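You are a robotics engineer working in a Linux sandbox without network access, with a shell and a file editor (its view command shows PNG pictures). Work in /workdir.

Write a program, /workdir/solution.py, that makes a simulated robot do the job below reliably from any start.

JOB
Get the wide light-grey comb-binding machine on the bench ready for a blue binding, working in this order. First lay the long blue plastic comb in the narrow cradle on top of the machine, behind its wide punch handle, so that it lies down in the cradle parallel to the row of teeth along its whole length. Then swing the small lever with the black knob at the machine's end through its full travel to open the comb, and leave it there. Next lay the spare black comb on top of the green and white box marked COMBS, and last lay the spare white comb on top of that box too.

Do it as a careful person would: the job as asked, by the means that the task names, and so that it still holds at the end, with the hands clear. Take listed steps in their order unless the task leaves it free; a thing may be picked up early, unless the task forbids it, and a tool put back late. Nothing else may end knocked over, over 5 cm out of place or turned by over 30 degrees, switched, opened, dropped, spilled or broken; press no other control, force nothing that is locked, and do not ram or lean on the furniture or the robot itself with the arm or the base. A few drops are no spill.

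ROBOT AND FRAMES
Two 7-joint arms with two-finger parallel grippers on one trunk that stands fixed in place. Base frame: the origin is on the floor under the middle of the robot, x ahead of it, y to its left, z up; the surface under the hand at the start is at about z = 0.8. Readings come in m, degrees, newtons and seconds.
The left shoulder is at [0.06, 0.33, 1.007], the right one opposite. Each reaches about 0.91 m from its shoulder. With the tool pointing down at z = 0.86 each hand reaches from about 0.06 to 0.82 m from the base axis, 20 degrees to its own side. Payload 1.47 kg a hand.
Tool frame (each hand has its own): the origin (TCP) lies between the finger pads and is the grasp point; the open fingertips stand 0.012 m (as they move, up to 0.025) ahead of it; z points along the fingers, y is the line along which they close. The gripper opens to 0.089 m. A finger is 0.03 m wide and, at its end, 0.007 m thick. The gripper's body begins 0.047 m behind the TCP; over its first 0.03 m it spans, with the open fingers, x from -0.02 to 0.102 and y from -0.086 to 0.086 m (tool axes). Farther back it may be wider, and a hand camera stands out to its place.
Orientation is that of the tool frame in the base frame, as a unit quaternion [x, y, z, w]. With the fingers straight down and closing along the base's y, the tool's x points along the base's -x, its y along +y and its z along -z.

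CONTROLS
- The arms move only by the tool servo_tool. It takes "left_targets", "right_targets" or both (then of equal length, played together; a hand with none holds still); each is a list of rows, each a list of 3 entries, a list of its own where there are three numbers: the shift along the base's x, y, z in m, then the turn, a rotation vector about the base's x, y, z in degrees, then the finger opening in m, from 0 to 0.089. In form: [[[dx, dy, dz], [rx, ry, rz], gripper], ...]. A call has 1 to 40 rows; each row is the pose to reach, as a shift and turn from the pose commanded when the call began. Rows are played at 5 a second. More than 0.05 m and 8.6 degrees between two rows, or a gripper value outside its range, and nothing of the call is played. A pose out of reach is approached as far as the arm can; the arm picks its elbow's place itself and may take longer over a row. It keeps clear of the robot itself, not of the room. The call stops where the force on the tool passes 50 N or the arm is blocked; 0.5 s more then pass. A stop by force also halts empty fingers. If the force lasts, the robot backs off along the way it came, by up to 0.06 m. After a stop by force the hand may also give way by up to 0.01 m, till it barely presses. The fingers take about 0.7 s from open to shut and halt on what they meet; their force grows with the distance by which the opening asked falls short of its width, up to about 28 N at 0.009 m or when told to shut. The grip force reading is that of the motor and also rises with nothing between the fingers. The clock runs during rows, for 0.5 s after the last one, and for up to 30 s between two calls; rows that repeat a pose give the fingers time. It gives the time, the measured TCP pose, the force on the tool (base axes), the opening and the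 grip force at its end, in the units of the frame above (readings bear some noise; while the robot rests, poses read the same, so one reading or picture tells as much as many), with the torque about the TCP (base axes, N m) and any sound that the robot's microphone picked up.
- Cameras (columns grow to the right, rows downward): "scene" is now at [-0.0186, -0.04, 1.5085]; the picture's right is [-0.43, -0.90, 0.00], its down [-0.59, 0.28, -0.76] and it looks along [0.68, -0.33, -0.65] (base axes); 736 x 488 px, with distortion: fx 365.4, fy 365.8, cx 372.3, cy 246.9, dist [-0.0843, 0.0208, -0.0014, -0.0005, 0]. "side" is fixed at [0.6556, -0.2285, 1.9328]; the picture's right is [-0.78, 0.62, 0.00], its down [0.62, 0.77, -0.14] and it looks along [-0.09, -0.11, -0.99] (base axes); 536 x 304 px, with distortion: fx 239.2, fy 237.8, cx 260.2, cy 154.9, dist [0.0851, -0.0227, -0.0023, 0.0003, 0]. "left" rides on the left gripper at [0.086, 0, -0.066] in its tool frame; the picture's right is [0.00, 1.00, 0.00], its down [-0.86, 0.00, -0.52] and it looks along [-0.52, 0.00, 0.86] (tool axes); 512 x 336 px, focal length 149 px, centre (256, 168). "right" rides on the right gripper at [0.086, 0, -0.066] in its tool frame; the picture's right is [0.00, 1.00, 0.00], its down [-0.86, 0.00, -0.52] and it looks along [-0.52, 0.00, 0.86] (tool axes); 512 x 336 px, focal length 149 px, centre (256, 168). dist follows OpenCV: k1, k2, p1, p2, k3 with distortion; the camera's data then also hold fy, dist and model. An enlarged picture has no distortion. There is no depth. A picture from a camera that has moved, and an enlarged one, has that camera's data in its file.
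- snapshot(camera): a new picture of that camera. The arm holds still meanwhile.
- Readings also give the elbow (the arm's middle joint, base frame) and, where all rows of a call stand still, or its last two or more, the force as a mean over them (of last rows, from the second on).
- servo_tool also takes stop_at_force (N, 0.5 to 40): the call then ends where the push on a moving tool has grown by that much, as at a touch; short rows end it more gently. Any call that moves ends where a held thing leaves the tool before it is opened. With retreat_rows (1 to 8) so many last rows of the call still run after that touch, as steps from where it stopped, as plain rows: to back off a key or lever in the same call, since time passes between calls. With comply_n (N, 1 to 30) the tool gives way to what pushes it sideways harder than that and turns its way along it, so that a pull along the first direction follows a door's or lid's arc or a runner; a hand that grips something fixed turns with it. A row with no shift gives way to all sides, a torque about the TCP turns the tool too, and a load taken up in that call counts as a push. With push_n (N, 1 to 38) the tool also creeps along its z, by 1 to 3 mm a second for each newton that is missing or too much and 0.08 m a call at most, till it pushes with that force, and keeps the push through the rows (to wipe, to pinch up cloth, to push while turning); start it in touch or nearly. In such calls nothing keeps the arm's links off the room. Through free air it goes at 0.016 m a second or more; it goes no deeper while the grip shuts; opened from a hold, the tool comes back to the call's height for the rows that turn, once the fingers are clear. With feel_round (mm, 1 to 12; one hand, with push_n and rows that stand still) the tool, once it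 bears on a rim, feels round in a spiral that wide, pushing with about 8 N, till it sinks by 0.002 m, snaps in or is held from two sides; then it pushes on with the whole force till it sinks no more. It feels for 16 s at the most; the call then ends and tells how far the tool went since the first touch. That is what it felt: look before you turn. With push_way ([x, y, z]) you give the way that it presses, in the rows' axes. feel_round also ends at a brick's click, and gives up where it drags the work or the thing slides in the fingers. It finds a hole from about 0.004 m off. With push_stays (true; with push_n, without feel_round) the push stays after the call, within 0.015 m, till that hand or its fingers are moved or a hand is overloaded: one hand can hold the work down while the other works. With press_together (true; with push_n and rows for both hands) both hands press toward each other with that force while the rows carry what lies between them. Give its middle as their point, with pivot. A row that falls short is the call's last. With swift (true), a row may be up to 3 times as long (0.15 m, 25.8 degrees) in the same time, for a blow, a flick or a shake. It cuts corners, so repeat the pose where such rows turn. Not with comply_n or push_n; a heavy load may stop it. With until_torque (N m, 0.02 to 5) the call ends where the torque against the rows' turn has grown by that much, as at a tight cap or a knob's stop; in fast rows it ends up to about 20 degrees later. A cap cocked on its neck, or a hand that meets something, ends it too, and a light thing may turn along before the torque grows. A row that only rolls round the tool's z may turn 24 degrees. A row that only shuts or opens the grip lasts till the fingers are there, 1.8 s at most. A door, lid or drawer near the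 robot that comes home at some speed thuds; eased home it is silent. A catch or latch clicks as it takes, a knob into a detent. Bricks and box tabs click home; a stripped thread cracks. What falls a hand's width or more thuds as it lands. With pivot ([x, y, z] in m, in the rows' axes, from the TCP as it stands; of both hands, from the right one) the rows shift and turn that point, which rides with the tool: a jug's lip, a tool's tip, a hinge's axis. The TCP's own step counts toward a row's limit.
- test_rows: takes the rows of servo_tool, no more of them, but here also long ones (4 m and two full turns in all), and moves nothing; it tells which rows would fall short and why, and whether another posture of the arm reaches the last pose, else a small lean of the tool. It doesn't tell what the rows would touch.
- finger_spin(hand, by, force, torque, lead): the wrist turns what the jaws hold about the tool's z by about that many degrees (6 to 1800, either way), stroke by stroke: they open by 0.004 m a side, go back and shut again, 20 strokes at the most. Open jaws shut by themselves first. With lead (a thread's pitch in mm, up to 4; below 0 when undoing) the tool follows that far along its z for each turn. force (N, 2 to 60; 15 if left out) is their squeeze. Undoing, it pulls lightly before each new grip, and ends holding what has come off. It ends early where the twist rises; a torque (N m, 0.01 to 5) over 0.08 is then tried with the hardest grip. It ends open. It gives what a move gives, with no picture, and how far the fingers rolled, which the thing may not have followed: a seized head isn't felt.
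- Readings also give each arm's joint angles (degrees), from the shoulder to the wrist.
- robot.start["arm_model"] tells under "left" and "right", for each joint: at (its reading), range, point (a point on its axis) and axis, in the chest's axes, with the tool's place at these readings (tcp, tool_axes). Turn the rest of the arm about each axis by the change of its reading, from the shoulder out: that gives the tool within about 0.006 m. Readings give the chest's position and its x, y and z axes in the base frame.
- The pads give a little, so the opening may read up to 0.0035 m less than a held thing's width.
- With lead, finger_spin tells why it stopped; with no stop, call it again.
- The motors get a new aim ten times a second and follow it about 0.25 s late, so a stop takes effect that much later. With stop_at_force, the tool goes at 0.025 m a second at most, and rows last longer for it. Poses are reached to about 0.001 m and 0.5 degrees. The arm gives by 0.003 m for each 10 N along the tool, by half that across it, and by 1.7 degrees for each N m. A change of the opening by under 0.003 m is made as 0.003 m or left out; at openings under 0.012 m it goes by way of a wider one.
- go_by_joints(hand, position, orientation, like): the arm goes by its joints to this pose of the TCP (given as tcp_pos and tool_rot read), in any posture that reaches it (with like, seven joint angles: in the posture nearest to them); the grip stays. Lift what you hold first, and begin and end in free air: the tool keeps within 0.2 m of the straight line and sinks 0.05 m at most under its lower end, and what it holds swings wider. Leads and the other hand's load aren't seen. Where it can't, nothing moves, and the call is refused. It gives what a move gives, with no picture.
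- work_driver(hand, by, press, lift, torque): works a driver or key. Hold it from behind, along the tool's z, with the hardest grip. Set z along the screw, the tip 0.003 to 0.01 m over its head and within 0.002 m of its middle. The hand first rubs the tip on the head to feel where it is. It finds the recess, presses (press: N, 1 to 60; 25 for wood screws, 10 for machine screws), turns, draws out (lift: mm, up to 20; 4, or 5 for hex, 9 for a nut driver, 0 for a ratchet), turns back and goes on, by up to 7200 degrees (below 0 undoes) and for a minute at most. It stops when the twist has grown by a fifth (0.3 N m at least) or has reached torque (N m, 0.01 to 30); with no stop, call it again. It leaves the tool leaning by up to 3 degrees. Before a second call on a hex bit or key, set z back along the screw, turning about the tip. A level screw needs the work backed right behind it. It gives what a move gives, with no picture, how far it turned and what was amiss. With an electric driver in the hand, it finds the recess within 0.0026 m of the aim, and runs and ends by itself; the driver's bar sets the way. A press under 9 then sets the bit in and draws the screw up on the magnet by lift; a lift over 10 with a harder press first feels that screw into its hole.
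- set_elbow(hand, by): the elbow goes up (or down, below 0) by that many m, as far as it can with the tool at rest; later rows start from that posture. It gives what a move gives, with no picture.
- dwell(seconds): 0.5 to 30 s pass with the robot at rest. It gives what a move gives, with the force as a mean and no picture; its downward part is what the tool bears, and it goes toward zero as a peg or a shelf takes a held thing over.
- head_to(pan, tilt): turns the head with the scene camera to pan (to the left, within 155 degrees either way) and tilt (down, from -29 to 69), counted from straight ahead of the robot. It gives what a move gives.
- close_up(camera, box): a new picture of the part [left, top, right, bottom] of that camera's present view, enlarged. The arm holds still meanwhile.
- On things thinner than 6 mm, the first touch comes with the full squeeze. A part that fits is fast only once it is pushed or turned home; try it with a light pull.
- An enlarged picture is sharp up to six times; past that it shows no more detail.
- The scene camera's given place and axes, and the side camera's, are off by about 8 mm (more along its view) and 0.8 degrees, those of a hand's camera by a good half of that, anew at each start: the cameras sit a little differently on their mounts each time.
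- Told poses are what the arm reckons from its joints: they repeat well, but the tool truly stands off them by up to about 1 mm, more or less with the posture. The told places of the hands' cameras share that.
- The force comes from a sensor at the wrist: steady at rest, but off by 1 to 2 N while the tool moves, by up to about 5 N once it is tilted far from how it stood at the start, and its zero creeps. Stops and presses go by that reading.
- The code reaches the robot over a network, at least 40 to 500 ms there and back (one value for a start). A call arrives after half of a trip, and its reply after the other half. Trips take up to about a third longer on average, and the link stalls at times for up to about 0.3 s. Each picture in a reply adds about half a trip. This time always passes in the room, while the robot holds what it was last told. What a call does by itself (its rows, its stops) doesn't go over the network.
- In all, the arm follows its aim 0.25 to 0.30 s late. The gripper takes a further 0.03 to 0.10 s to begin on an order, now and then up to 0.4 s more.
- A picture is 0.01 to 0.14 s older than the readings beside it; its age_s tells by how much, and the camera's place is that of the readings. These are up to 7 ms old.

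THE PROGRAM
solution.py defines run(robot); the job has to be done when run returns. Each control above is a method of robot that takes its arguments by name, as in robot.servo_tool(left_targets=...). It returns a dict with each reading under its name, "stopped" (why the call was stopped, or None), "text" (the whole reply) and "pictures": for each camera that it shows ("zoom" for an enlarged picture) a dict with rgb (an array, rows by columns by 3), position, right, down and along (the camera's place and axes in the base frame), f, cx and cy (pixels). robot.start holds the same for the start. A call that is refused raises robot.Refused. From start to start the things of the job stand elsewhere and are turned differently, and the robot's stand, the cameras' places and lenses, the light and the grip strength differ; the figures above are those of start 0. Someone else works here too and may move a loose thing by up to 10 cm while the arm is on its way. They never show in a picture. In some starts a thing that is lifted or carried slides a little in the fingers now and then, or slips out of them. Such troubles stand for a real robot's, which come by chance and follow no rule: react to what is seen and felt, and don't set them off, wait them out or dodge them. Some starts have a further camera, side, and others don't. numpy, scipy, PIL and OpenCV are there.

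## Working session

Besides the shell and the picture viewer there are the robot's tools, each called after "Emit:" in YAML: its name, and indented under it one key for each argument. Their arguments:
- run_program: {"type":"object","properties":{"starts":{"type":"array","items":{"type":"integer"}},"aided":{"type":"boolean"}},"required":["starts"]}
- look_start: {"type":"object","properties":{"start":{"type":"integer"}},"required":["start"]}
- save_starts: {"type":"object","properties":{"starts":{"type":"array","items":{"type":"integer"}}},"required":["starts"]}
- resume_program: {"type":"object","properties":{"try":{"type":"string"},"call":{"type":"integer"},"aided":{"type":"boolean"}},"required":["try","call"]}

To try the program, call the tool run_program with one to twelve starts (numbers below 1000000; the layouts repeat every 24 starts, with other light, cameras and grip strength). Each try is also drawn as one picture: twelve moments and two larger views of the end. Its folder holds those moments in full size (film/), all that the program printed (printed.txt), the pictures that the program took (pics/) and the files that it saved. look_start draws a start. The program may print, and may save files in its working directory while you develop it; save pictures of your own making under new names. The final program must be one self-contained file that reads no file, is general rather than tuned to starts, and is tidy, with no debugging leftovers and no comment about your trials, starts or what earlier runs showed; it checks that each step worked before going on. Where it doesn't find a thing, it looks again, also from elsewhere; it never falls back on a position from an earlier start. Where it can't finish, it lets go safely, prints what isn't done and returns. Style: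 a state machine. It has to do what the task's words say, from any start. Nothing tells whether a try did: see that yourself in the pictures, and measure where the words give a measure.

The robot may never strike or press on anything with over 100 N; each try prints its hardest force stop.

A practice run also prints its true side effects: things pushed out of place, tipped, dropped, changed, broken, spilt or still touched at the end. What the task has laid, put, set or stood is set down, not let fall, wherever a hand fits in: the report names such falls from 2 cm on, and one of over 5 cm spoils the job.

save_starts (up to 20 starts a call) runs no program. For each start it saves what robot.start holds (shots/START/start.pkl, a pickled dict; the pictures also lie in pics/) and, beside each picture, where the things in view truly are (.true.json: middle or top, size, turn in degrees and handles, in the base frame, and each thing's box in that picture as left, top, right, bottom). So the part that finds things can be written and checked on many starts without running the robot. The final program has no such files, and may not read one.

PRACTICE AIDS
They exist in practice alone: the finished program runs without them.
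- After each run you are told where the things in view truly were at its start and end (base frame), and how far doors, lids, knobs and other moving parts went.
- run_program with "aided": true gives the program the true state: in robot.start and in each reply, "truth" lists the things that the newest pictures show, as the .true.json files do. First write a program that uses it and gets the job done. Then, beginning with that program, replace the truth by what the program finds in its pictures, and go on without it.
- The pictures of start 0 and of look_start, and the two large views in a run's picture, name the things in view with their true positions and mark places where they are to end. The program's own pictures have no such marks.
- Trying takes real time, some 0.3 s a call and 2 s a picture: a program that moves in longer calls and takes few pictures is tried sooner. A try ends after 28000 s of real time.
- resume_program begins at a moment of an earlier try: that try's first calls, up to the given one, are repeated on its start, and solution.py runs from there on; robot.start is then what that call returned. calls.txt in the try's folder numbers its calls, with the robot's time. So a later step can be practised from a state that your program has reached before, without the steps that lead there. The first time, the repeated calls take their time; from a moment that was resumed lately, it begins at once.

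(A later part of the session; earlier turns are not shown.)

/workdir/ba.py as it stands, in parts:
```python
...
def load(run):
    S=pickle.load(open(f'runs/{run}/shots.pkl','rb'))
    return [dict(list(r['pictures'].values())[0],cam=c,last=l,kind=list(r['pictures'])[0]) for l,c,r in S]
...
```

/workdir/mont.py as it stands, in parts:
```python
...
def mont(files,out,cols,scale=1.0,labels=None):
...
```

```bash
cd /workdir && cat src/b_plan.py src/c_rig.py src/dev_util.py
```

```text
# ---------------------------------------------------------------- planning

DOWNWARD = np.diag([-1.0, 1.0, -1.0])
HEAD_MAST = [Rod([(-0.1, 0, 0.74), (-0.1, 0, 1.5)], 0.045), Rod([(-0.1, 0, 1.45), (-0.04, 0, 1.5)], 0.1)]
JOINT_WEIGHTS = np.array([1, 1, 0.6, 0.8, 0.5, 0.5, 0.25])
TRAVEL_MARGIN = 0.012
AMPLE_GAP = 0.01
HOVER = 0.07
SWIVELS = np.radians([0, 35, -35])
PICK_OPENING, TIGHT_OPENING, RELEASE_OPENING = 0.028, 0.02, 0.017


def between(first, last, count):
    """Poses from one to another, the first left out."""
    rotation = turn_between(first[:3, :3], last[:3, :3])
    return np.array([pose(first[:3, 3] + part * (last[:3, 3] - first[:3, 3]), turn(part * rotation) @ first[:3, :3])
                     for part in np.arange(1, count + 1) / count])


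def backed_off(tools, distance):
    return shifted(tools, -distance * tools[..., :3, 2])


def plan_route(arm, start, goal, hand, obstacles):
    """Postures to pass on a free way from start to goal, or None: a lazy search of a small road map."""
    nodes = [start, goal]
    moves = [(up, back) for up in (0, 0.04, 0.08, 0.13, 0.18, 0.24, 0.3) for back in (-0.08, 0, 0.08, 0.16)]
    for end in (start, goal, (start + goal) / 2):
        tool = arm.tool_poses(end)[0]
        outward = unit((tool[:3, 3] - arm.shoulder) * [1, 1, 0])
        targets = np.array([shifted(tool, up * Z - back * outward) for up, back in moves])
        postures, usable = arm.solve(targets, end)
        nodes += list(postures[usable])
    for first, last in itertools.product((start, goal), repeat=2):
        nodes += [np.array([first[0], lean, 0, bend, 0, np.pi - lean - bend, last[6]])
                  for lean, bend in ((-0.3, 1.55), (0.1, 1.1))]
    nodes = np.array(nodes)
    gaps = arm.clearance(nodes, hand, obstacles)
    keep = gaps > TRAVEL_MARGIN
    keep[:2] = True
    nodes, needed = nodes[keep], np.minimum(gaps[keep] - 0.002, TRAVEL_MARGIN)
    costs = np.linalg.norm((nodes[:, None] - nodes) * JOINT_WEIGHTS, axis=2) + 0.15
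    free = set()
    for _ in range(1500):
        previous = csgraph.dijkstra(costs, indices=1, return_predecessors=True)[1]
        if previous[0] < 0:
            break
        way = [0]
        while way[-1] != 1:
            way.append(previous[way[-1]])
        for i, j in zip(way, way[1:]):
            if (i, j) not in free:
                count = int(np.abs((nodes[i] - nodes[j]) * JOINT_WEIGHTS).sum() / 0.025) + 3
                along = arm.clearance(np.linspace(nodes[i], nodes[j], count), hand, obstacles)
                if along.min() < min(needed[i], needed[j]):
                    costs[i, j] = costs[j, i] = 0
                    break
                free.add((i, j))
        else:
            return nodes[way[1:]]
    return None


def reach_along(arm, paths, hand, obstacles, swivels=(0.0,), ends_resting=False):
    """For tool paths (path, step, 4, 4): the best posture at each one's start, and its least clearance.

    A path that ends resting on something only has to be free of it at its last step.
    """
    best_gaps, best = np.full(len(paths), -np.inf), np.zeros((len(paths), 7))
    for swivel in swivels:
        index = np.flatnonzero(best_gaps < AMPLE_GAP / 2)
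        starts, gaps = np.zeros((len(paths), 7)), np.full(len(paths), np.inf)
        for step in range(paths.shape[1]):
            if len(index):
                seeds = postures if step else arm.upright_postures(paths[index, 0], swivel)
                postures, usable = arm.solve(paths[index, step], seeds)
                index, postures = index[usable], postures[usable]
            if len(index):
                found = arm.clearance(postures, hand, obstacles)
                if step == 0:
                    starts[index] = postures
                if ends_resting and step == paths.shape[1] - 1:
                    found[found > -0.0002] = np.inf
                gaps[index] = np.minimum(gaps[index], found)
        better = index[gaps[index] > best_gaps[index]]
        best_gaps[better], best[better] = gaps[better], starts[better]
    return best, best_gaps


def cramp(gaps):
    """Cost of a clearance: none when it is ample, endless when there is none."""
    return np.where(gaps > 0, 2 * np.clip(1 - gaps / AMPLE_GAP, 0, 1), np.inf)


def pick_path(tool):
    return np.array([backed_off(tool, distance) for distance in (HOVER, 0.04, 0.01, 0)])


def lay_path(tool):
    return np.array([shifted(tool, height * Z) for height in (HOVER, 0.012, 0.002)])


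def comb_grip(flip, along, pitch, roll, opening):
    """Tool pose in a comb's frame, with the lowest corner of the fingers just over what the comb lies on."""
    axes = turn(roll * X) @ turn(pitch * Y) @ turn(flip * np.pi * Z) @ DOWNWARD
    dip = 0.016 * abs(axes[2, 0]) + (opening / 2 + 0.007) * abs(axes[2, 1])
    depth = (COMB_RADIUS - 0.0015 - dip) / -axes[2, 2]
    return pose(along * X + (depth - fingertip(2 * COMB_RADIUS)) * axes[:, 2], axes)


def lever_tool(binder, angle, lean, slant, flip=False):
    """Tool pose that forks the knob from the binder's side, with the lever at this angle."""
    ahead = turn(slant * Y) @ [0, np.sin(lean), -np.cos(lean)]
    closing = unit(np.cross(ahead, lever_axis(angle))) * (-1 if flip else 1)
    tips = lever_point(angle, (KNOB_FROM + KNOB_TO) / 2) + 0.005 * ahead
    return binder @ pose(tips - fingertip(0.03) * ahead, np.column_stack([np.cross(closing, ahead), closing, ahead]))


class Bench:
    """What is known of the things on the bench."""

    def __init__(self):
        self.binder, self.box, self.lever = None, None, 0.0
        self.combs = {}

    def obstacles(self, without=()):
        """All that an arm must keep off. The bench's far side and the binder's right count as cluttered."""
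        things = {"bench": [Block(pose(), [(-3, -3, 0), (3, 3, BENCH_Z)])]}
        if self.binder is not None:
            binder = self.binder
            things["binder"] = [Block(binder, TRAY), Block(binder, DECK), Rod(place(binder, PUNCH_GRIP), 0.01),
                                Rod(place(binder, PUNCH_BOW[[0, 3]]), 0.005),
                                Block(binder, [(-0.095, -0.04, 0), (-0.055, 0.04, 0.1)])]
            things["binder"] += [Rod(place(binder, PUNCH_BOW[i:i + 2]), 0.006) for i in range(3)]
            things["cradle"] = [Block(binder, FRONT_RAIL), Block(binder, BACK_RAIL)]
            things["lever"] = [Rod(place(binder, [LEVER_PIVOT, lever_point(self.lever, KNOB_TO)]), KNOB_RADIUS)]
            things["clutter"] = [Block(binder, [(0.1, -2, 0), (1, 2, 0.06)]),
                                 Block(binder, [(0.09, -2, 0), (1, -0.24, 0.18)]),
                                 Block(binder, [(0.12, 0.24, 0), (1, 2, 0.21)]),
                                 Block(binder, [(-0.2, -2, 0), (1, -0.24, 0.025)]),
                                 Block(binder, [(-0.2, -2, 0), (1, -0.4, 0.09)]),
                                 Block(binder, [(0.27, -2, 0), (1, 2, 2)])]
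        if self.box is not None:
            things["box"] = [Block(self.box, [-BOX_SIZE / 2, BOX_SIZE / 2])]
        for colour, comb in self.combs.items():
            things[colour] = [Rod(comb_points(comb), COMB_RADIUS)]
        return HEAD_MAST + [part for name, parts in things.items() if name not in without for part in parts]


Grasp = collections.namedtuple("Grasp", "cost hand grip opening posture")
Laying = collections.namedtuple("Laying", "cost target tool posture")


def plan_laying(arm, held, targets, obstacles):
    """The easiest of the (cost, comb pose) targets for a comb held at this pose in the tool frame, or None."""
    ends = [(cost, target @ level_pose((0, 0, 0), flip)) for cost, target in targets for flip in (0, np.pi)]
    tools = [end @ np.linalg.inv(held) for _, end in ends]
    postures, gaps = reach_along(arm, np.array([lay_path(tool) for tool in tools]), hand_spheres(RELEASE_OPENING, held),
                                 obstacles, SWIVELS, ends_resting=True)
    costs = np.array([cost for cost, _ in ends]) + cramp(gaps) + strain(postures)
    best = np.argmin(costs)
    return Laying(costs[best], ends[best][1], tools[best], postures[best]) if np.isfinite(costs[best]) else None


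def strain(postures):
    """Cost of postures that are nearly stretched out, swivelled or near the end of the wrist's roll."""
    degrees = np.abs(np.degrees(postures))
    return np.clip(55 - degrees[:, 3], 0, None) / 25 + degrees[:, 2] / 70 + np.clip(degrees[:, 6] - 130, 0, None) / 60


def plan_grasp(arms, comb, targets, obstacles, hand_costs, level_only):
    """The easiest way to take a comb so that it can then be laid on one of the targets, or None."""
    options = []
    rolls = (0,) if level_only else (0, 8, -8, 14, -14, 19, -19)
    for flip, along, pitch, roll in itertools.product((0, 1), (0, 0.04, -0.04, 0.075, -0.075, 0.105, -0.105),
                                                      (0, 10, -10, 20, -20, 30, -30), rolls):
        opening = TIGHT_OPENING if roll else PICK_OPENING
        cost = 100 * along ** 2 + abs(along) * 4 + abs(pitch) / 25 + abs(roll) / 5 + (2 if roll else 0)
        options.append((cost, opening, comb_grip(flip, along, np.radians(pitch), np.radians(roll), opening)))
    best = None
    for opening in (PICK_OPENING, TIGHT_OPENING):
        found = []
        for hand, hand_cost in hand_costs.items():
            some = [(cost + hand_cost, grip) for cost, width, grip in options
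                    if width == opening and (best is None or cost + hand_cost < best.cost)]
            if some and np.linalg.norm(comb[:3, 3] - arms[hand].shoulder) < 1.05:
                postures, gaps = reach_along(arms[hand], np.array([pick_path(comb @ grip) for _, grip in some]),
                                             hand_spheres(opening), obstacles, SWIVELS, ends_resting=True)
                found += [Grasp(cost + extra, hand, grip, opening, posture) for (cost, grip), extra, posture
                          in zip(some, cramp(gaps) + strain(postures), postures) if np.isfinite(extra)]
        for grasp in sorted(found, key=lambda grasp: grasp.cost):
            if best is not None and grasp.cost >= best.cost:
                break
            laying = plan_laying(arms[grasp.hand], np.linalg.inv(grasp.grip), targets, obstacles)
            if laying is not None and (best is None or grasp.cost + laying.cost < best.cost):
                best = grasp._replace(cost=grasp.cost + laying.cost)
    return best


def plan_lever(arms, binder, angles, obstacles, hand_costs):
    """The easiest (hand, hold, posture) to fork the knob and take it through these angles, or None."""
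    holds = list(itertools.product(np.radians([55, 45, 65, 35]), np.radians([0, -15, 15, -30, -45]), (True, False)))
    swings = [[lever_tool(binder, angle, *hold) for angle in angles] for hold in holds]
    paths = np.array([[backed_off(swing[0], HOVER), *swing, backed_off(swing[-1], HOVER)] for swing in swings])
    oddness = np.array([abs(lean - np.radians(55)) + abs(slant) + (0 if flip else 1) for lean, slant, flip in holds])
    choices = []
    for hand, hand_cost in hand_costs.items():
        postures, gaps = reach_along(arms[hand], paths, hand_spheres(0.032), obstacles, SWIVELS)
        costs = hand_cost + oddness + cramp(gaps) + strain(postures)
        choices.append((costs.min(), hand, holds[costs.argmin()], postures[costs.argmin()]))
    best = min(choices, key=lambda choice: choice[0])
    return best[1:] if np.isfinite(best[0]) else None


def cradle_targets(binder):
    """The comb is let go with the fingertips on the cradle's rail, which is higher than its floor."""
    return [(0.0, binder @ lying_pose((0, 0, RAIL_Z + COMB_RADIUS), Y))]


def box_targets(box):
    """Places side by side along the box's top."""
    return [(abs(abs(side) - 0.021) * 40, box @ pose((0, side, BOX_SIZE[2] / 2 + COMB_RADIUS)))
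            for side in (0.021, -0.021, 0.038, -0.038, 0)]


# ---------------------------------------------------------------- driving the robot

class Rig:
    """The robot's controls together with its latest readings."""

    def __init__(self, robot):
        self.robot, self.readings = robot, dict(robot.start)
        self.arms = {hand: Arm(robot.start, hand) for hand in HANDS}
        self.opening = {hand: FULL_OPENING for hand in HANDS}

    def call(self, control, **arguments):
        """Runs a control and returns why it was stopped, or None."""
        reply = getattr(self.robot, control)(**arguments)
        self.readings.update(reply)
        return reply["stopped"]

    def tool(self, hand):
        return pose(self.readings[hand + "_tcp_pos"], Rotation.from_quat(self.readings[hand + "_tool_rot"]).as_matrix())

    def posture(self, hand):
        return np.radians(self.readings[hand + "_joint angles"])

    def width(self, hand):
        return self.readings[hand + "_grip_width"]

    def force(self, hand):
        return np.array(self.readings[hand + "_contact_force"])

    def other_arm(self, hand):
        other = HANDS[1 - HANDS.index(hand)]
        return self.arms[other].rods(self.posture(other), self.opening[other])

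    def rest(self):
        return self.call("dwell", seconds=0.5)

    def follow(self, hand, tools, **options):
        now = self.tool(hand)
        rows = [[(tool[:3, 3] - now[:3, 3]).tolist(), np.degrees(turn_between(now[:3, :3], tool[:3, :3])).tolist(),
                 float(self.opening[hand])] for tool in tools]
        return self.call("servo_tool", **{hand + "_targets": rows}, **options)

    def slide(self, hand, target, step=0.02, **options):
        """Moves the tool along a straight line, step metres a row."""
        now = self.tool(hand)
        count = max(np.linalg.norm(target[:3, 3] - now[:3, 3]) / step,
                    np.linalg.norm(turn_between(now[:3, :3], target[:3, :3])) / np.radians(5))
        return self.follow(hand, between(now, target, int(np.clip(np.ceil(count), 1, 40))), **options)

    def settle(self, hand, target):
        """Trims the tool's pose until the readings agree with the target."""
        for _ in range(3):
            stopped = self.slide(hand, target) or self.rest()
            now = self.tool(hand)
            if stopped or (np.linalg.norm(now[:3, 3] - target[:3, 3]) < 0.0005 and
                           np.linalg.norm(turn_between(now[:3, :3], target[:3, :3])) < np.radians(0.2)):
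                break
        return stopped

    def grip(self, hand, opening):
        self.opening[hand] = opening
        return self.follow(hand, [self.tool(hand)] * 3)

    def travel(self, hand, goal, obstacles, held=None):
        """Takes the arm to a posture by a free way."""
        arm, start = self.arms[hand], self.posture(hand)
        way = plan_route(arm, start, goal, hand_spheres(self.opening[hand], held), obstacles + self.other_arm(hand))
        if way is None:
            raise Trouble(f"no free way for the {hand} arm")
        for node in way:
            pieces = int(np.abs((node - start) * JOINT_WEIGHTS).max() / 0.6) + 1
            for posture in np.linspace(start, node, pieces + 1)[1:]:
                tool = arm.tool_poses(posture)[0]
                stopped = self.call("go_by_joints", hand=hand, position=tool[:3, 3].tolist(),
                                    orientation=Rotation.from_matrix(tool[:3, :3]).as_quat().tolist(),
                                    like=np.degrees(posture).tolist())
                if stopped:
                    return stopped
            start = node
        return self.rest()


import pickle, time
np.set_printoptions(precision=4, suppress=True, linewidth=160)
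_call = Rig.call
def _logged(self, control, **a):
    try:
        s = _call(self, control, **a)
    except self.robot.Refused as e:
        print('REFUSED', control, e); raise
    h = a.get('hand') or next((k[:-8] for k in a if k.endswith('_targets')), None)
    if h:
        r = self.readings
        extra = [l for l in r['text'].split('\n') if 'leant' in l or 'sound' in l or 'heard' in l or 'microphone' in l]
        dq = np.abs(np.array(a['like']) - r[h + '_joint angles']).max().round(1) if 'like' in a else ''
        print('  .', r['t'], control[:5], h[0], r[h + '_tcp_pos'], 'F', r[h + '_contact_force'], 'w', r[h + '_grip_width'], dq, (s or '')[:130], *extra)
    return s
Rig.call = _logged
```

```bash
cd /workdir && cat src/exp1.py lay.py tplan.py rect.py ov.py mont.py meas.py; sed -n 1,60p ba.py
```

```text
def run(robot):
    rig = Rig(robot); bench = Bench()
    bench.binder = B = level_pose([0.6, -0.05, 0.8], 0)
    h = 'right'; arm = rig.arms[h]
    def truth(names=('binding comb',)):
        r = robot.snapshot(camera=h)
        for t in r['truth']:
            if t['name'] in names: print('   T', {k: v for k, v in t.items() if k in ('centre', 'yaw', 'tilt', 'now', 'foot_top_z')})
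    def goto(T, held=None, without=()):
        q, g = reach_along(arm, T[None, None], hand_spheres(rig.opening[h], held), bench.obstacles(without))
        print('gap', g, np.degrees(q).round())
        rig.travel(h, q[0], bench.obstacles(without), held); rig.settle(h, T)
    rig.travel('left', np.radians([-60, -20, 0, 95, 0, 105, 0]), bench.obstacles())
    comb = lying_pose([0.28, -0.05, 0.806], Y)
    G = comb_grip(1, 0, 0, 0, PICK_OPENING); T = comb @ G
    rig.grip(h, PICK_OPENING)
    goto(backed_off(T, 0.06))
    rig.slide(h, backed_off(T, 0.006)); rig.rest()
    rig.slide(h, backed_off(T, -0.005), step=0.001, stop_at_force=2); rig.rest(); print(rig.readings['text'])
    rig.slide(h, backed_off(rig.tool(h), 0.001))
    rig.grip(h, 0); print(rig.readings['text'])
    held = np.linalg.inv(rig.tool(h)) @ comb
    rig.slide(h, shifted(rig.tool(h), 0.05 * Z)); truth()
    goal = B @ lying_pose([0, 0, DECK_Z + COMB_RADIUS], Y) @ np.linalg.inv(held)
    goto(shifted(goal, 0.05 * Z), held); truth()
    robot.close_up(camera=h, box=[156, 0, 356, 131])
    rig.slide(h, shifted(goal, 0.03 * Z))
    rig.slide(h, goal, step=0.001, stop_at_force=2); rig.rest(); print(rig.readings['text']); truth()
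    robot.close_up(camera=h, box=[156, 0, 356, 131])
    rig.grip(h, 0.016); print(rig.readings['text']); truth()
    rig.slide(h, shifted(rig.tool(h), 0.05 * Z)); truth()
    robot.close_up(camera=h, box=[156, 0, 356, 131])
    rig.grip(h, 0.04)
    lean, slant = np.radians(55), 0
    T = lever_tool(B, 0, lean, slant, True); print(T)
    goto(backed_off(T, 0.06)); truth(('comb opening lever',))
    rig.slide(h, T, step=0.01); rig.grip(h, 0.028); truth(('comb opening lever',))
    for a0 in (0, 20, 40, 60):
        s = rig.follow(h, [lever_tool(B, np.radians(a), lean, slant, True) for a in np.linspace(a0, a0 + 20, 11)[1:]], stop_at_force=12)
        print(rig.readings['text'][-420:] if s else ''); truth(('comb opening lever', 'binding comb'))
        if s: break
    rig.grip(h, 0.036)
    rig.slide(h, backed_off(rig.tool(h), 0.06), step=0.01); truth(('comb opening lever', 'binding comb'))
    robot.dwell(seconds=3); truth(('comb opening lever', 'binding comb'))
import json,glob,pickle,numpy as np
def things(s):
    th={}
    for f in glob.glob(f'shots/{s}/pics/*.true.json'):
        for t in json.load(open(f))['things']: th[(t['name'],tuple(t.get('centre',t.get('top'))))]=t
    return list(th.values())
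def layout(s):
    th=things(s%24);c=[t for t in th if t['name']=='comb cradle'][0];b=[t for t in th if t['name']=='comb box'][0]
    return c['top'][:2],np.radians(c['yaw']+90),b['centre'],np.radians(b['yaw'])
import time,sys
from lay import *
for f in ('a_core','b_plan'): exec(open(f'src/{f}.py').read())
def desc(g):
    if g is None: return 'NONE'
    z=g.grip[:3,2];tip=g.grip[:3,3]+0.025*z
    return f'{g.hand[0]} c{g.cost:.1f} s{tip[0]*1000:.0f} p{np.degrees(np.arcsin(z[0])):.0f} r{np.degrees(np.arcsin(z[1])):.0f} q{np.degrees(g.posture[[2,3,6]]).round().astype(int).tolist()}'
for s in map(int,sys.argv[1:]):
    st=pickle.load(open(f'shots/{s}/start.pkl','rb'));arms={h:Arm(st,h) for h in HANDS}
    c,a,bc,ba=layout(s);b=Bench();b.binder=B=level_pose([*c,0.8],a);b.box=level_pose(bc,ba)
    b.combs=dict(blue=B@lying_pose([-0.32,0,0.006],Y),black=B@lying_pose([-0.13,0.24,0.006],X),white=B@lying_pose([-0.13,0.28,0.006],X))
    out=[];t=time.time();hc=dict(left=0,right=0)
    for col in b.combs:
        tg=cradle_targets(B) if col=='blue' else box_targets(b.box)
        g=plan_grasp(arms,b.combs[col],tg,b.obstacles([col]),hc,col=='blue');out.append(desc(g))
        if g:
            l=plan_laying(arms[g.hand],np.linalg.inv(g.grip),tg,b.obstacles([col]));b.combs[col]=l.target
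            w=plan_route(arms[g.hand],g.posture,l.posture,hand_spheres(0.012,np.linalg.inv(g.grip)),b.obstacles([col]))
            out[-1]+=f' J4={np.degrees(l.posture[3]):.0f} w{None if w is None else len(w)}'
        if col=='blue':
            L=plan_lever(arms,B,np.linspace(0,LEVER_TRAVEL,5),b.obstacles(['lever']),hc);b.lever=LEVER_TRAVEL
            out.append('NONE' if L is None else f'{L[0][0]} {np.degrees(L[1][:2]).round()} {L[1][2]}')
    print(s,' | '.join(out),f'{time.time()-t:.0f}s',flush=True)
import pickle,cv2,numpy as np
from ov import proj
from kin import *
def rect(pic,o,ex,ey,xr,yr,res,grid=None,gain=1):
    xs=np.arange(xr[0],xr[1],res);ys=np.arange(yr[0],yr[1],res)
    X,Y=np.meshgrid(xs,ys);P=o+X.reshape(-1,1)*ex+Y.reshape(-1,1)*ey
    uv,z=proj(pic,P);uv=uv-0.5;uv[z<=0]=-1;uv=uv.reshape(*X.shape,2).astype(np.float32)
    im=cv2.remap(np.ascontiguousarray(pic['rgb'][...,::-1]),uv[...,0],uv[...,1],cv2.INTER_CUBIC)
    im=(255*(im/255.)**(1/gain)).astype(np.uint8)
    if grid:
        ov=im.copy()
        for g in np.arange(np.ceil(xr[0]/grid),xr[1]/grid):
            x=int(round((g*grid-xr[0])/res));cv2.line(ov,(x,0),(x,len(ys)),(0,255,255),1);cv2.putText(im,str(int(round(g*grid*1000))),(x+1,10),0,0.35,(0,0,255));cv2.putText(ov,str(int(round(g*grid*1000))),(x+1,10),0,0.35,(0,0,255))
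        for g in np.arange(np.ceil(yr[0]/grid),yr[1]/grid):
            y=int(round((g*grid-yr[0])/res));cv2.line(ov,(0,y),(len(xs),y),(0,255,255),1);cv2.putText(im,str(int(round(g*grid*1000))),(0,y-1),0,0.35,(0,0,255));cv2.putText(ov,str(int(round(g*grid*1000))),(0,y-1),0,0.35,(0,0,255))
        im=cv2.addWeighted(im,0.65,ov,0.35,0)
    return im
import pickle,sys,cv2,numpy as np
from kin import *
from mont import mont
def proj(pic,P):
    d=np.atleast_2d(P)-pic['position']; z=d@pic['along']; x=d@pic['right']/z; y=d@pic['down']/z
    if 'dist' in pic:
        k1,k2,p1,p2,k3=pic['dist']; r2=np.minimum(x*x+y*y,2.5); k=1+k1*r2+k2*r2*r2
        x,y=x*k+2*p1*x*y+p2*(r2+2*x*x),y*k+p1*(r2+2*y*y)+2*p2*x*y
    return np.c_[pic['cx']+pic['f']*x,pic['cy']+pic.get('fy',pic['f'])*y],z
# link, a, b, radius in the zero posture from the shoulder
CAPS=eval(open('caps.txt').read())
def draw(st,last,pic,sc=1.5):
    im=cv2.resize(pic['rgb'][...,::-1],None,fx=sc,fy=sc,interpolation=cv2.INTER_CUBIC)
    for h in('left','right'):
        arm=Arm(st,h);R,t=arm.links(np.radians(last[h+'_joint angles']))
        M=np.zeros(im.shape[:2],np.uint8)
        for k,a,b,r in CAPS:
            P=np.linspace(a,b,12)*[1,arm.axes[0][2],1]+arm.shoulder
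            P=P@R[0,k].T+t[0,k]
            for c in P:
                v=c-pic['position'];D=np.linalg.norm(v);v/=D
                if v@pic['along']<0.45 or D<r*1.5: continue
                e1=unit(np.cross(v,[0.1,0.2,1]));e2=np.cross(v,e1);an=np.linspace(0,6.283,24)[:,None]
                uv,z=proj(pic,c+r*D/np.sqrt(D*D-r*r)*(np.cos(an)*e1+np.sin(an)*e2))
                cv2.fillPoly(M,[np.round(uv*sc).astype(np.int32)],255)
        cs,_=cv2.findContours(M,cv2.RETR_LIST,cv2.CHAIN_APPROX_NONE); cv2.drawContours(im,cs,-1,(0,0,255),1)
        P=np.einsum('kij,kj->ki',R[0],arm.points)+t[0];P=np.r_[P,arm.fk(np.radians(last[h+'_joint angles']))[0]]
        uv,z=proj(pic,P)
        for i in range(7):
            if z[i]>0.1 and z[i+1]>0.1: cv2.line(im,tuple(np.round(uv[i]*sc).astype(int)),tuple(np.round(uv[i+1]*sc).astype(int)),(255,0,0),1)
    return im
if __name__=='__main__':
    st=pickle.load(open('shots/2/start.pkl','rb'))
    S=pickle.load(open('runs/006_start2/shots.pkl','rb'))
    ims=[]
    for i in map(int,sys.argv[1:]):
        last,c,r=S[i];pic=list(r['pictures'].values())[0]
        ims.append(draw(st,last,pic,660/pic['rgb'].shape[1]))
    mont(ims,'v/a.png',3,1,sys.argv[1:])
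import sys,cv2,numpy as np
def mont(files,out,cols,scale=1.0,labels=None):
    ims=[cv2.imread(f) if isinstance(f,str) else f for f in files]
    ims=[cv2.resize(i,None,fx=scale,fy=scale,interpolation=cv2.INTER_AREA if scale<1 else cv2.INTER_CUBIC) for i in ims]
    h=max(i.shape[0] for i in ims);w=max(i.shape[1] for i in ims)
    rows=(len(ims)+cols-1)//cols
    M=np.zeros((rows*h,cols*w,3),np.uint8)
    for k,i in enumerate(ims):
        if labels: 
            i=i.copy();cv2.putText(i,str(labels[k]),(4,16),0,0.55,(0,0,255),2)
        M[k//cols*h:k//cols*h+i.shape[0],k%cols*w:k%cols*w+i.shape[1]]=i
    cv2.imwrite(out,M)
if __name__=='__main__':
    mont(sys.argv[4:],sys.argv[1],int(sys.argv[2]),float(sys.argv[3]),[f.split('/')[-1][:-4] for f in sys.argv[4:]])
from ba import *
from rect import rect
from mont import mont
V=load('007_start2');M=pickle.load(open('mount2.pkl','rb'))
for h in M: M[h][:3]+=np.array([0,-0.52,0.86])*0.002
V=[corr(p,M[p['cam']]) if p['cam'] in M else p for p in V]
X,Y,Z=np.eye(3);O=np.array([0.6,0.05,0])
import pickle,cv2,numpy as np
from kin import *
from scipy.optimize import least_squares
np.set_printoptions(precision=4,suppress=True,linewidth=150)
def load(run):
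    S=pickle.load(open(f'runs/{run}/shots.pkl','rb'))
    return [dict(list(r['pictures'].values())[0],cam=c,last=l,kind=list(r['pictures'])[0]) for l,c,r in S]
def corr(p,m):
    C=np.c_[p['right'],p['down'],p['along']];C=Rot.from_matrix(C).as_matrix()
    C2=C@Rot.from_rotvec(m[3:]).as_matrix()
    return dict(p,position=p['position']+C@m[:3],right=C2[:,0],down=C2[:,1],along=C2[:,2])
def rays(p,uv):
    return unit(((uv[:,0]-p['cx'])/p['f'])[:,None]*p['right']+((uv[:,1]-p['cy'])/p['f'])[:,None]*p['down']+p['along'])
def feats(p):
    from rect import rect
    res=0.001
    im=rect(p,np.array([0,0,0.81]),np.array([1,0,0.]),np.array([0,1,0.]),(0.1,1.0),(-0.6,0.9),res)
    k,d=cv2.SIFT_create(contrastThreshold=0.02).detectAndCompute(cv2.cvtColor(im,cv2.COLOR_BGR2GRAY),None)
    xy=np.array([q.pt for q in k])*res+[0.1,-0.6]
    from ov import proj
    uv,z=proj(p,np.c_[xy,np.full(len(xy),0.81)])
    ok=(uv[:,0]>4)&(uv[:,0]<508)&(uv[:,1]>4)&(uv[:,1]<332)
    return xy[ok],uv[ok],d[ok]
def calib(V):
    F=[feats(p) for p in V];M=[]
    for i in range(len(V)):
        for j in range(i):
            if np.linalg.norm(V[i]['position']-V[j]['position'])<0.03 or len(F[i][2])<2 or len(F[j][2])<2: continue
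            mm=[m for m,n in cv2.BFMatcher().knnMatch(F[i][2],F[j][2],k=2) if m.distance<0.7*n.distance and np.linalg.norm(F[i][0][m.queryIdx]-F[j][0][m.trainIdx])<0.04]
            if len(mm)>3: M.append((i,j,F[i][1][[m.queryIdx for m in mm]],F[j][1][[m.trainIdx for m in mm]]))
    def res(m,full=False):
        W=[corr(p,m) for p in V];out=[];P=[]
        for i,j,a,b in M:
            ra,rb=rays(W[i],a),rays(W[j],b);n=np.cross(ra,rb);d=W[j]['position']-W[i]['position']
            out.append(unit(n)@d)
            if full: P.append(W[i]['position']+ra*(np.sum(np.cross(d,rb)*n,1)/np.sum(n*n,1))[:,None])
        if full: return np.concatenate(out),np.concatenate(P)
        return np.r_[np.concatenate(out)/0.0005,m[:3]/0.005,m[3:]/0.008]
    s=least_squares(res,np.zeros(6),loss='soft_l1');s=least_squares(res,s.x,loss='cauchy')
    r,P=res(s.x,True);ok=abs(r)<0.001
    z=P[ok,2];print('n',len(r),'med',np.median(abs(r)),'mount mm',s.x[:3]*1000,'deg',np.degrees(s.x[3:]),'sd',np.sqrt(np.diag(np.linalg.inv(s.jac.T@s.jac)))*1000,'table',np.median(z[abs(z-0.8)<0.012]),'box',np.median(z[abs(z-0.86)<0.01]))
    return s.x
if __name__=='__main__':
    V=load('007_start2')
    print([(i,p['cam'][0],p['kind'][0],round(p['f'])) for i,p in enumerate(V)])
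    L=[p for p in V if p['cam']=='left' and p['f']<400]
    ml=calib(L);calib(L[:8]);calib([p for p in L if p['f']<200]);calib([p for p in L if p['f']>200])
    mr=calib([p for p in V if p['cam']=='right' and p['f']<400])
    pickle.dump(dict(left=ml,right=mr),open('mount2.pkl','wb'))
```

```bash
cd /workdir && ls shots/2/pics runs | head -40; python3 - <<'E'
import json
j=json.load(open('shots/2/pics/'+[f for f in __import__('os').listdir('shots/2/pics') if 'scene.true' in f][0]))
for t in j['things']:
    if 'comb' in t['name'] or 'punch' in t['name']: print(t)
from ba import *
V=load('007_start2')
print([(i,p['cam'][0],p['kind'][0],round(p['f']),p['position'].round(2).tolist()) for i,p in enumerate(V)])
E
```

```text
runs:
002_start1
004_start1
005_start1
006_start2
007_start2
008_start1

shots/2/pics:
000_left.json
000_left.png
000_left.true.json
000_right.json
000_right.png
000_right.true.json
000_scene.json
000_scene.png
000_scene.true.json
000_side.json
000_side.png
000_side.true.json
{'name': 'binding comb', 'centre': [0.28, 0.05, 0.806], 'size': [0.276, 0.012, 0.012], 'yaw': 90.0, 'tilt': 0, 'foot_top_z': [0.8, 0.812], 'box': [380, 290, 517, 357]}
{'name': 'comb cradle', 'top': [0.6, 0.05, 0.875], 'size': [0.29, 0.016], 'yaw': -90.0}
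{'name': 'comb opening lever', 'centre': [0.59, -0.138, 0.928], 'handles': [[0.59, -0.138, 0.948]], 'moves': 'turns', 'axis': [0.0, -1.0, 0.0], 'pivot': [0.59, -0.138, 0.85], 'now': 0.0, 'shut_open': [0.0, 70.0], 'box': [583, 186, 616, 227]}
{'name': 'binding comb', 'centre': [0.47, 0.29, 0.806], 'size': [0.276, 0.012, 0.012], 'yaw': 0.0, 'tilt': 0, 'foot_top_z': [0.8, 0.812], 'box': [347, 170, 405, 257]}
{'name': 'comb box', 'centre': [0.276, 0.505, 0.83], 'size': [0.29, 0.12, 0.06], 'yaw': 77.0, 'tilt': 0, 'foot_top_z': [0.8, 0.86], 'box': [182, 175, 316, 295]}
{'name': 'binding comb', 'centre': [0.47, 0.33, 0.806], 'size': [0.276, 0.012, 0.012], 'yaw': 0.0, 'tilt': 0, 'foot_top_z': [0.8, 0.812], 'box': [331, 165, 390, 250]}
{'name': 'comb binder lever', 'centre': [0.441, 0.05, 1.011], 'handles': [[0.408, 0.05, 1.058]], 'moves': 'turns', 'axis': [0.0, -1.0, 0.0], 'pivot': [0.525, 0.05, 0.891], 'now': -0.0, 'shut_open': [0.0, 55.0], 'box': [402, 152, 606, 236]}
{'name': 'comb binder', 'centre': [0.485, 0.05, 0.846], 'size': [0.36, 0.29, 0.092], 'yaw': -90.0, 'tilt': 0, 'foot_top_z': [0.8, 0.892], 'box': [376, 152, 587, 336]}
[(0, 'l', 'l', 149, [0.54, 0.35, 1.2]), (1, 'l', 'z', 298, [0.54, 0.35, 1.2]), (2, 'l', 'z', 500, [0.54, 0.35, 1.2]), (3, 'l', 'z', 500, [0.54, 0.35, 1.2]), (4, 'l', 'l', 149, [0.45, 0.26, 1.2]), (5, 'l', 'z', 298, [0.45, 0.26, 1.2]), (6, 'l', 'z', 500, [0.45, 0.26, 1.2]), (7, 'l', 'z', 500, [0.45, 0.26, 1.2]), (8, 'l', 'l', 149, [0.38, 0.31, 1.2]), (9, 'l', 'z', 298, [0.38, 0.31, 1.2]), (10, 'l', 'z', 500, [0.38, 0.31, 1.2]), (11, 'l', 'z', 500, [0.38, 0.31, 1.2]), (12, 'l', 'l', 149, [0.45, 0.44, 1.2]), (13, 'l', 'z', 298, [0.45, 0.44, 1.2]), (14, 'l', 'z', 500, [0.45, 0.44, 1.2]), (15, 'l', 'z', 500, [0.45, 0.44, 1.2]), (16, 'l', 'l', 149, [0.5,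 0.35, 1.18]), (17, 'l', 'z', 298, [0.5, 0.35, 1.18]), (18, 'l', 'l', 149, [0.37, 0.01, 1.26]), (19, 'l', 'z', 298, [0.37, 0.01, 1.26]), (20, 'l', 'l', 149, [0.67, 0.1, 1.2]), (21, 'l', 'z', 298, [0.67, 0.1, 1.2]), (22, 'l', 'l', 149, [0.58, 0.01, 1.2]), (23, 'l', 'z', 298, [0.58, 0.01, 1.2]), (24, 'l', 'l', 149, [0.6, -0.04, 1.03]), (25, 'l', 'z', 693, [0.6, -0.04, 1.03]), (26, 'l', 'z', 693, [0.6, -0.04, 1.03]), (27, 'l', 'z', 693, [0.6, -0.04, 1.03]), (28, 'l', 'l', 149, [0.6, 0.14, 1.03]), (29, 'l', 'z', 693, [0.6, 0.14, 1.03]), (30, 'l', 'z', 693, [0.6, 0.14, 1.03]), (31, 'l', 'z', 693, [0.6, 0.14, 1.03]), (32, 'l', 'l', 149, [0.6, 0.04, 1.03]), (33, 'l', 'z', 685, [0.6, 0.04, 1.03]), (34, 'l', 'z', 693, [0.6, 0.04, 1.03]), (35, 'l', 'l', 149, [0.6, 0.22, 1.03]), (36, 'l', 'z', 693, [0.6, 0.22, 1.03]), (37, 'l', 'z', 693, [0.6, 0.22, 1.03]), (38, 'l', 'l', 149, [0.61, 0.28, 1.02]), (39, 'l', 'z', 758, [0.61, 0.28, 1.02]), (40, 'l', 'l', 149, [0.45, 0.54, 1.19]), (41, 'l', 'z', 500, [0.45, 0.54, 1.19]), (42, 'l', 'z', 500, [0.45, 0.54, 1.19]), (43, 'l', 'l', 149, [0.45, 0.54, 1.19]), (44, 'l', 'z', 500, [0.45, 0.54, 1.19]), (45, 'l', 'z', 500, [0.45, 0.54, 1.19]), (46, 'l', 'l', 149, [0.45, 0.54, 1.19]), (47, 'l', 'z', 500, [0.45, 0.54, 1.19]), (48, 'l', 'z', 500, [0.45, 0.54, 1.19]), (49, 'r', 'r', 149, [0.54, -0.2, 1.22]), (50, 'r', 'z', 500, [0.54, -0.2, 1.22]), (51, 'r', 'z', 500, [0.54, -0.2, 1.22]), (52, 'r', 'r', 149, [0.64, -0.15, 1.2]), (53, 'r', 'z', 633, [0.64, -0.15, 1.2]), (54, 'r', 'z', 500, [0.64, -0.15, 1.2]), (55, 'r', 'z', 500, [0.64, -0.15, 1.2]), (56, 'r', 'r', 149, [0.55, -0.24, 1.2]), (57, 'r', 'z', 633, [0.55, -0.24, 1.2]), (58, 'r', 'z', 500, [0.55, -0.24, 1.2]), (59, 'r', 'z', 500, [0.55, -0.24, 1.2]), (60, 'r', 'r', 149, [0.49, -0.21, 1.2]),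 (61, 'r', 'z', 633, [0.49, -0.21, 1.2]), (62, 'r', 'z', 500, [0.49, -0.21, 1.2]), (63, 'r', 'z', 500, [0.49, -0.21, 1.2]), (64, 'r', 'r', 149, [0.55, -0.06, 1.2]), (65, 'r', 'z', 633, [0.55, -0.06, 1.2]), (66, 'r', 'z', 500, [0.55, -0.06, 1.2]), (67, 'r', 'z', 500, [0.55, -0.06, 1.2]), (68, 'r', 'r', 149, [0.55, -0.33, 1.05]), (69, 'r', 'z', 633, [0.55, -0.33, 1.05]), (70, 'r', 'z', 500, [0.55, -0.33, 1.05]), (71, 'r', 'z', 500, [0.55, -0.33, 1.05]), (72, 'r', 'r', 149, [0.5, -0.35, 0.96]), (73, 'r', 'z', 635, [0.5, -0.35, 0.96]), (74, 'r', 'z', 500, [0.5, -0.35, 0.96]), (75, 'r', 'z', 500, [0.5, -0.35, 0.96]), (76, 's', 's', 388, [-0.02, 0.01, 1.49]), (77, 's', 'z', 1015, [-0.02, 0.01, 1.49])]
```

View /workdir/start0/pics/000_scene.png

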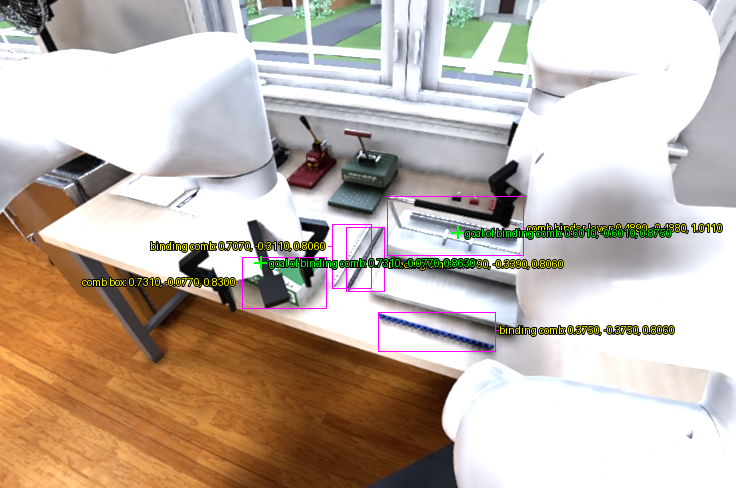

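```bash
cd /workdir && python3 - <<'E'
from meas import *
idx=[4,5,18,19,22,23,24,26,32,33,52,53]
mont([np.ascontiguousarray(V[i]['rgb'][...,::-1]) for i in idx],'v/a.png',3,1,idx)
E
```

```text
(no output)
```

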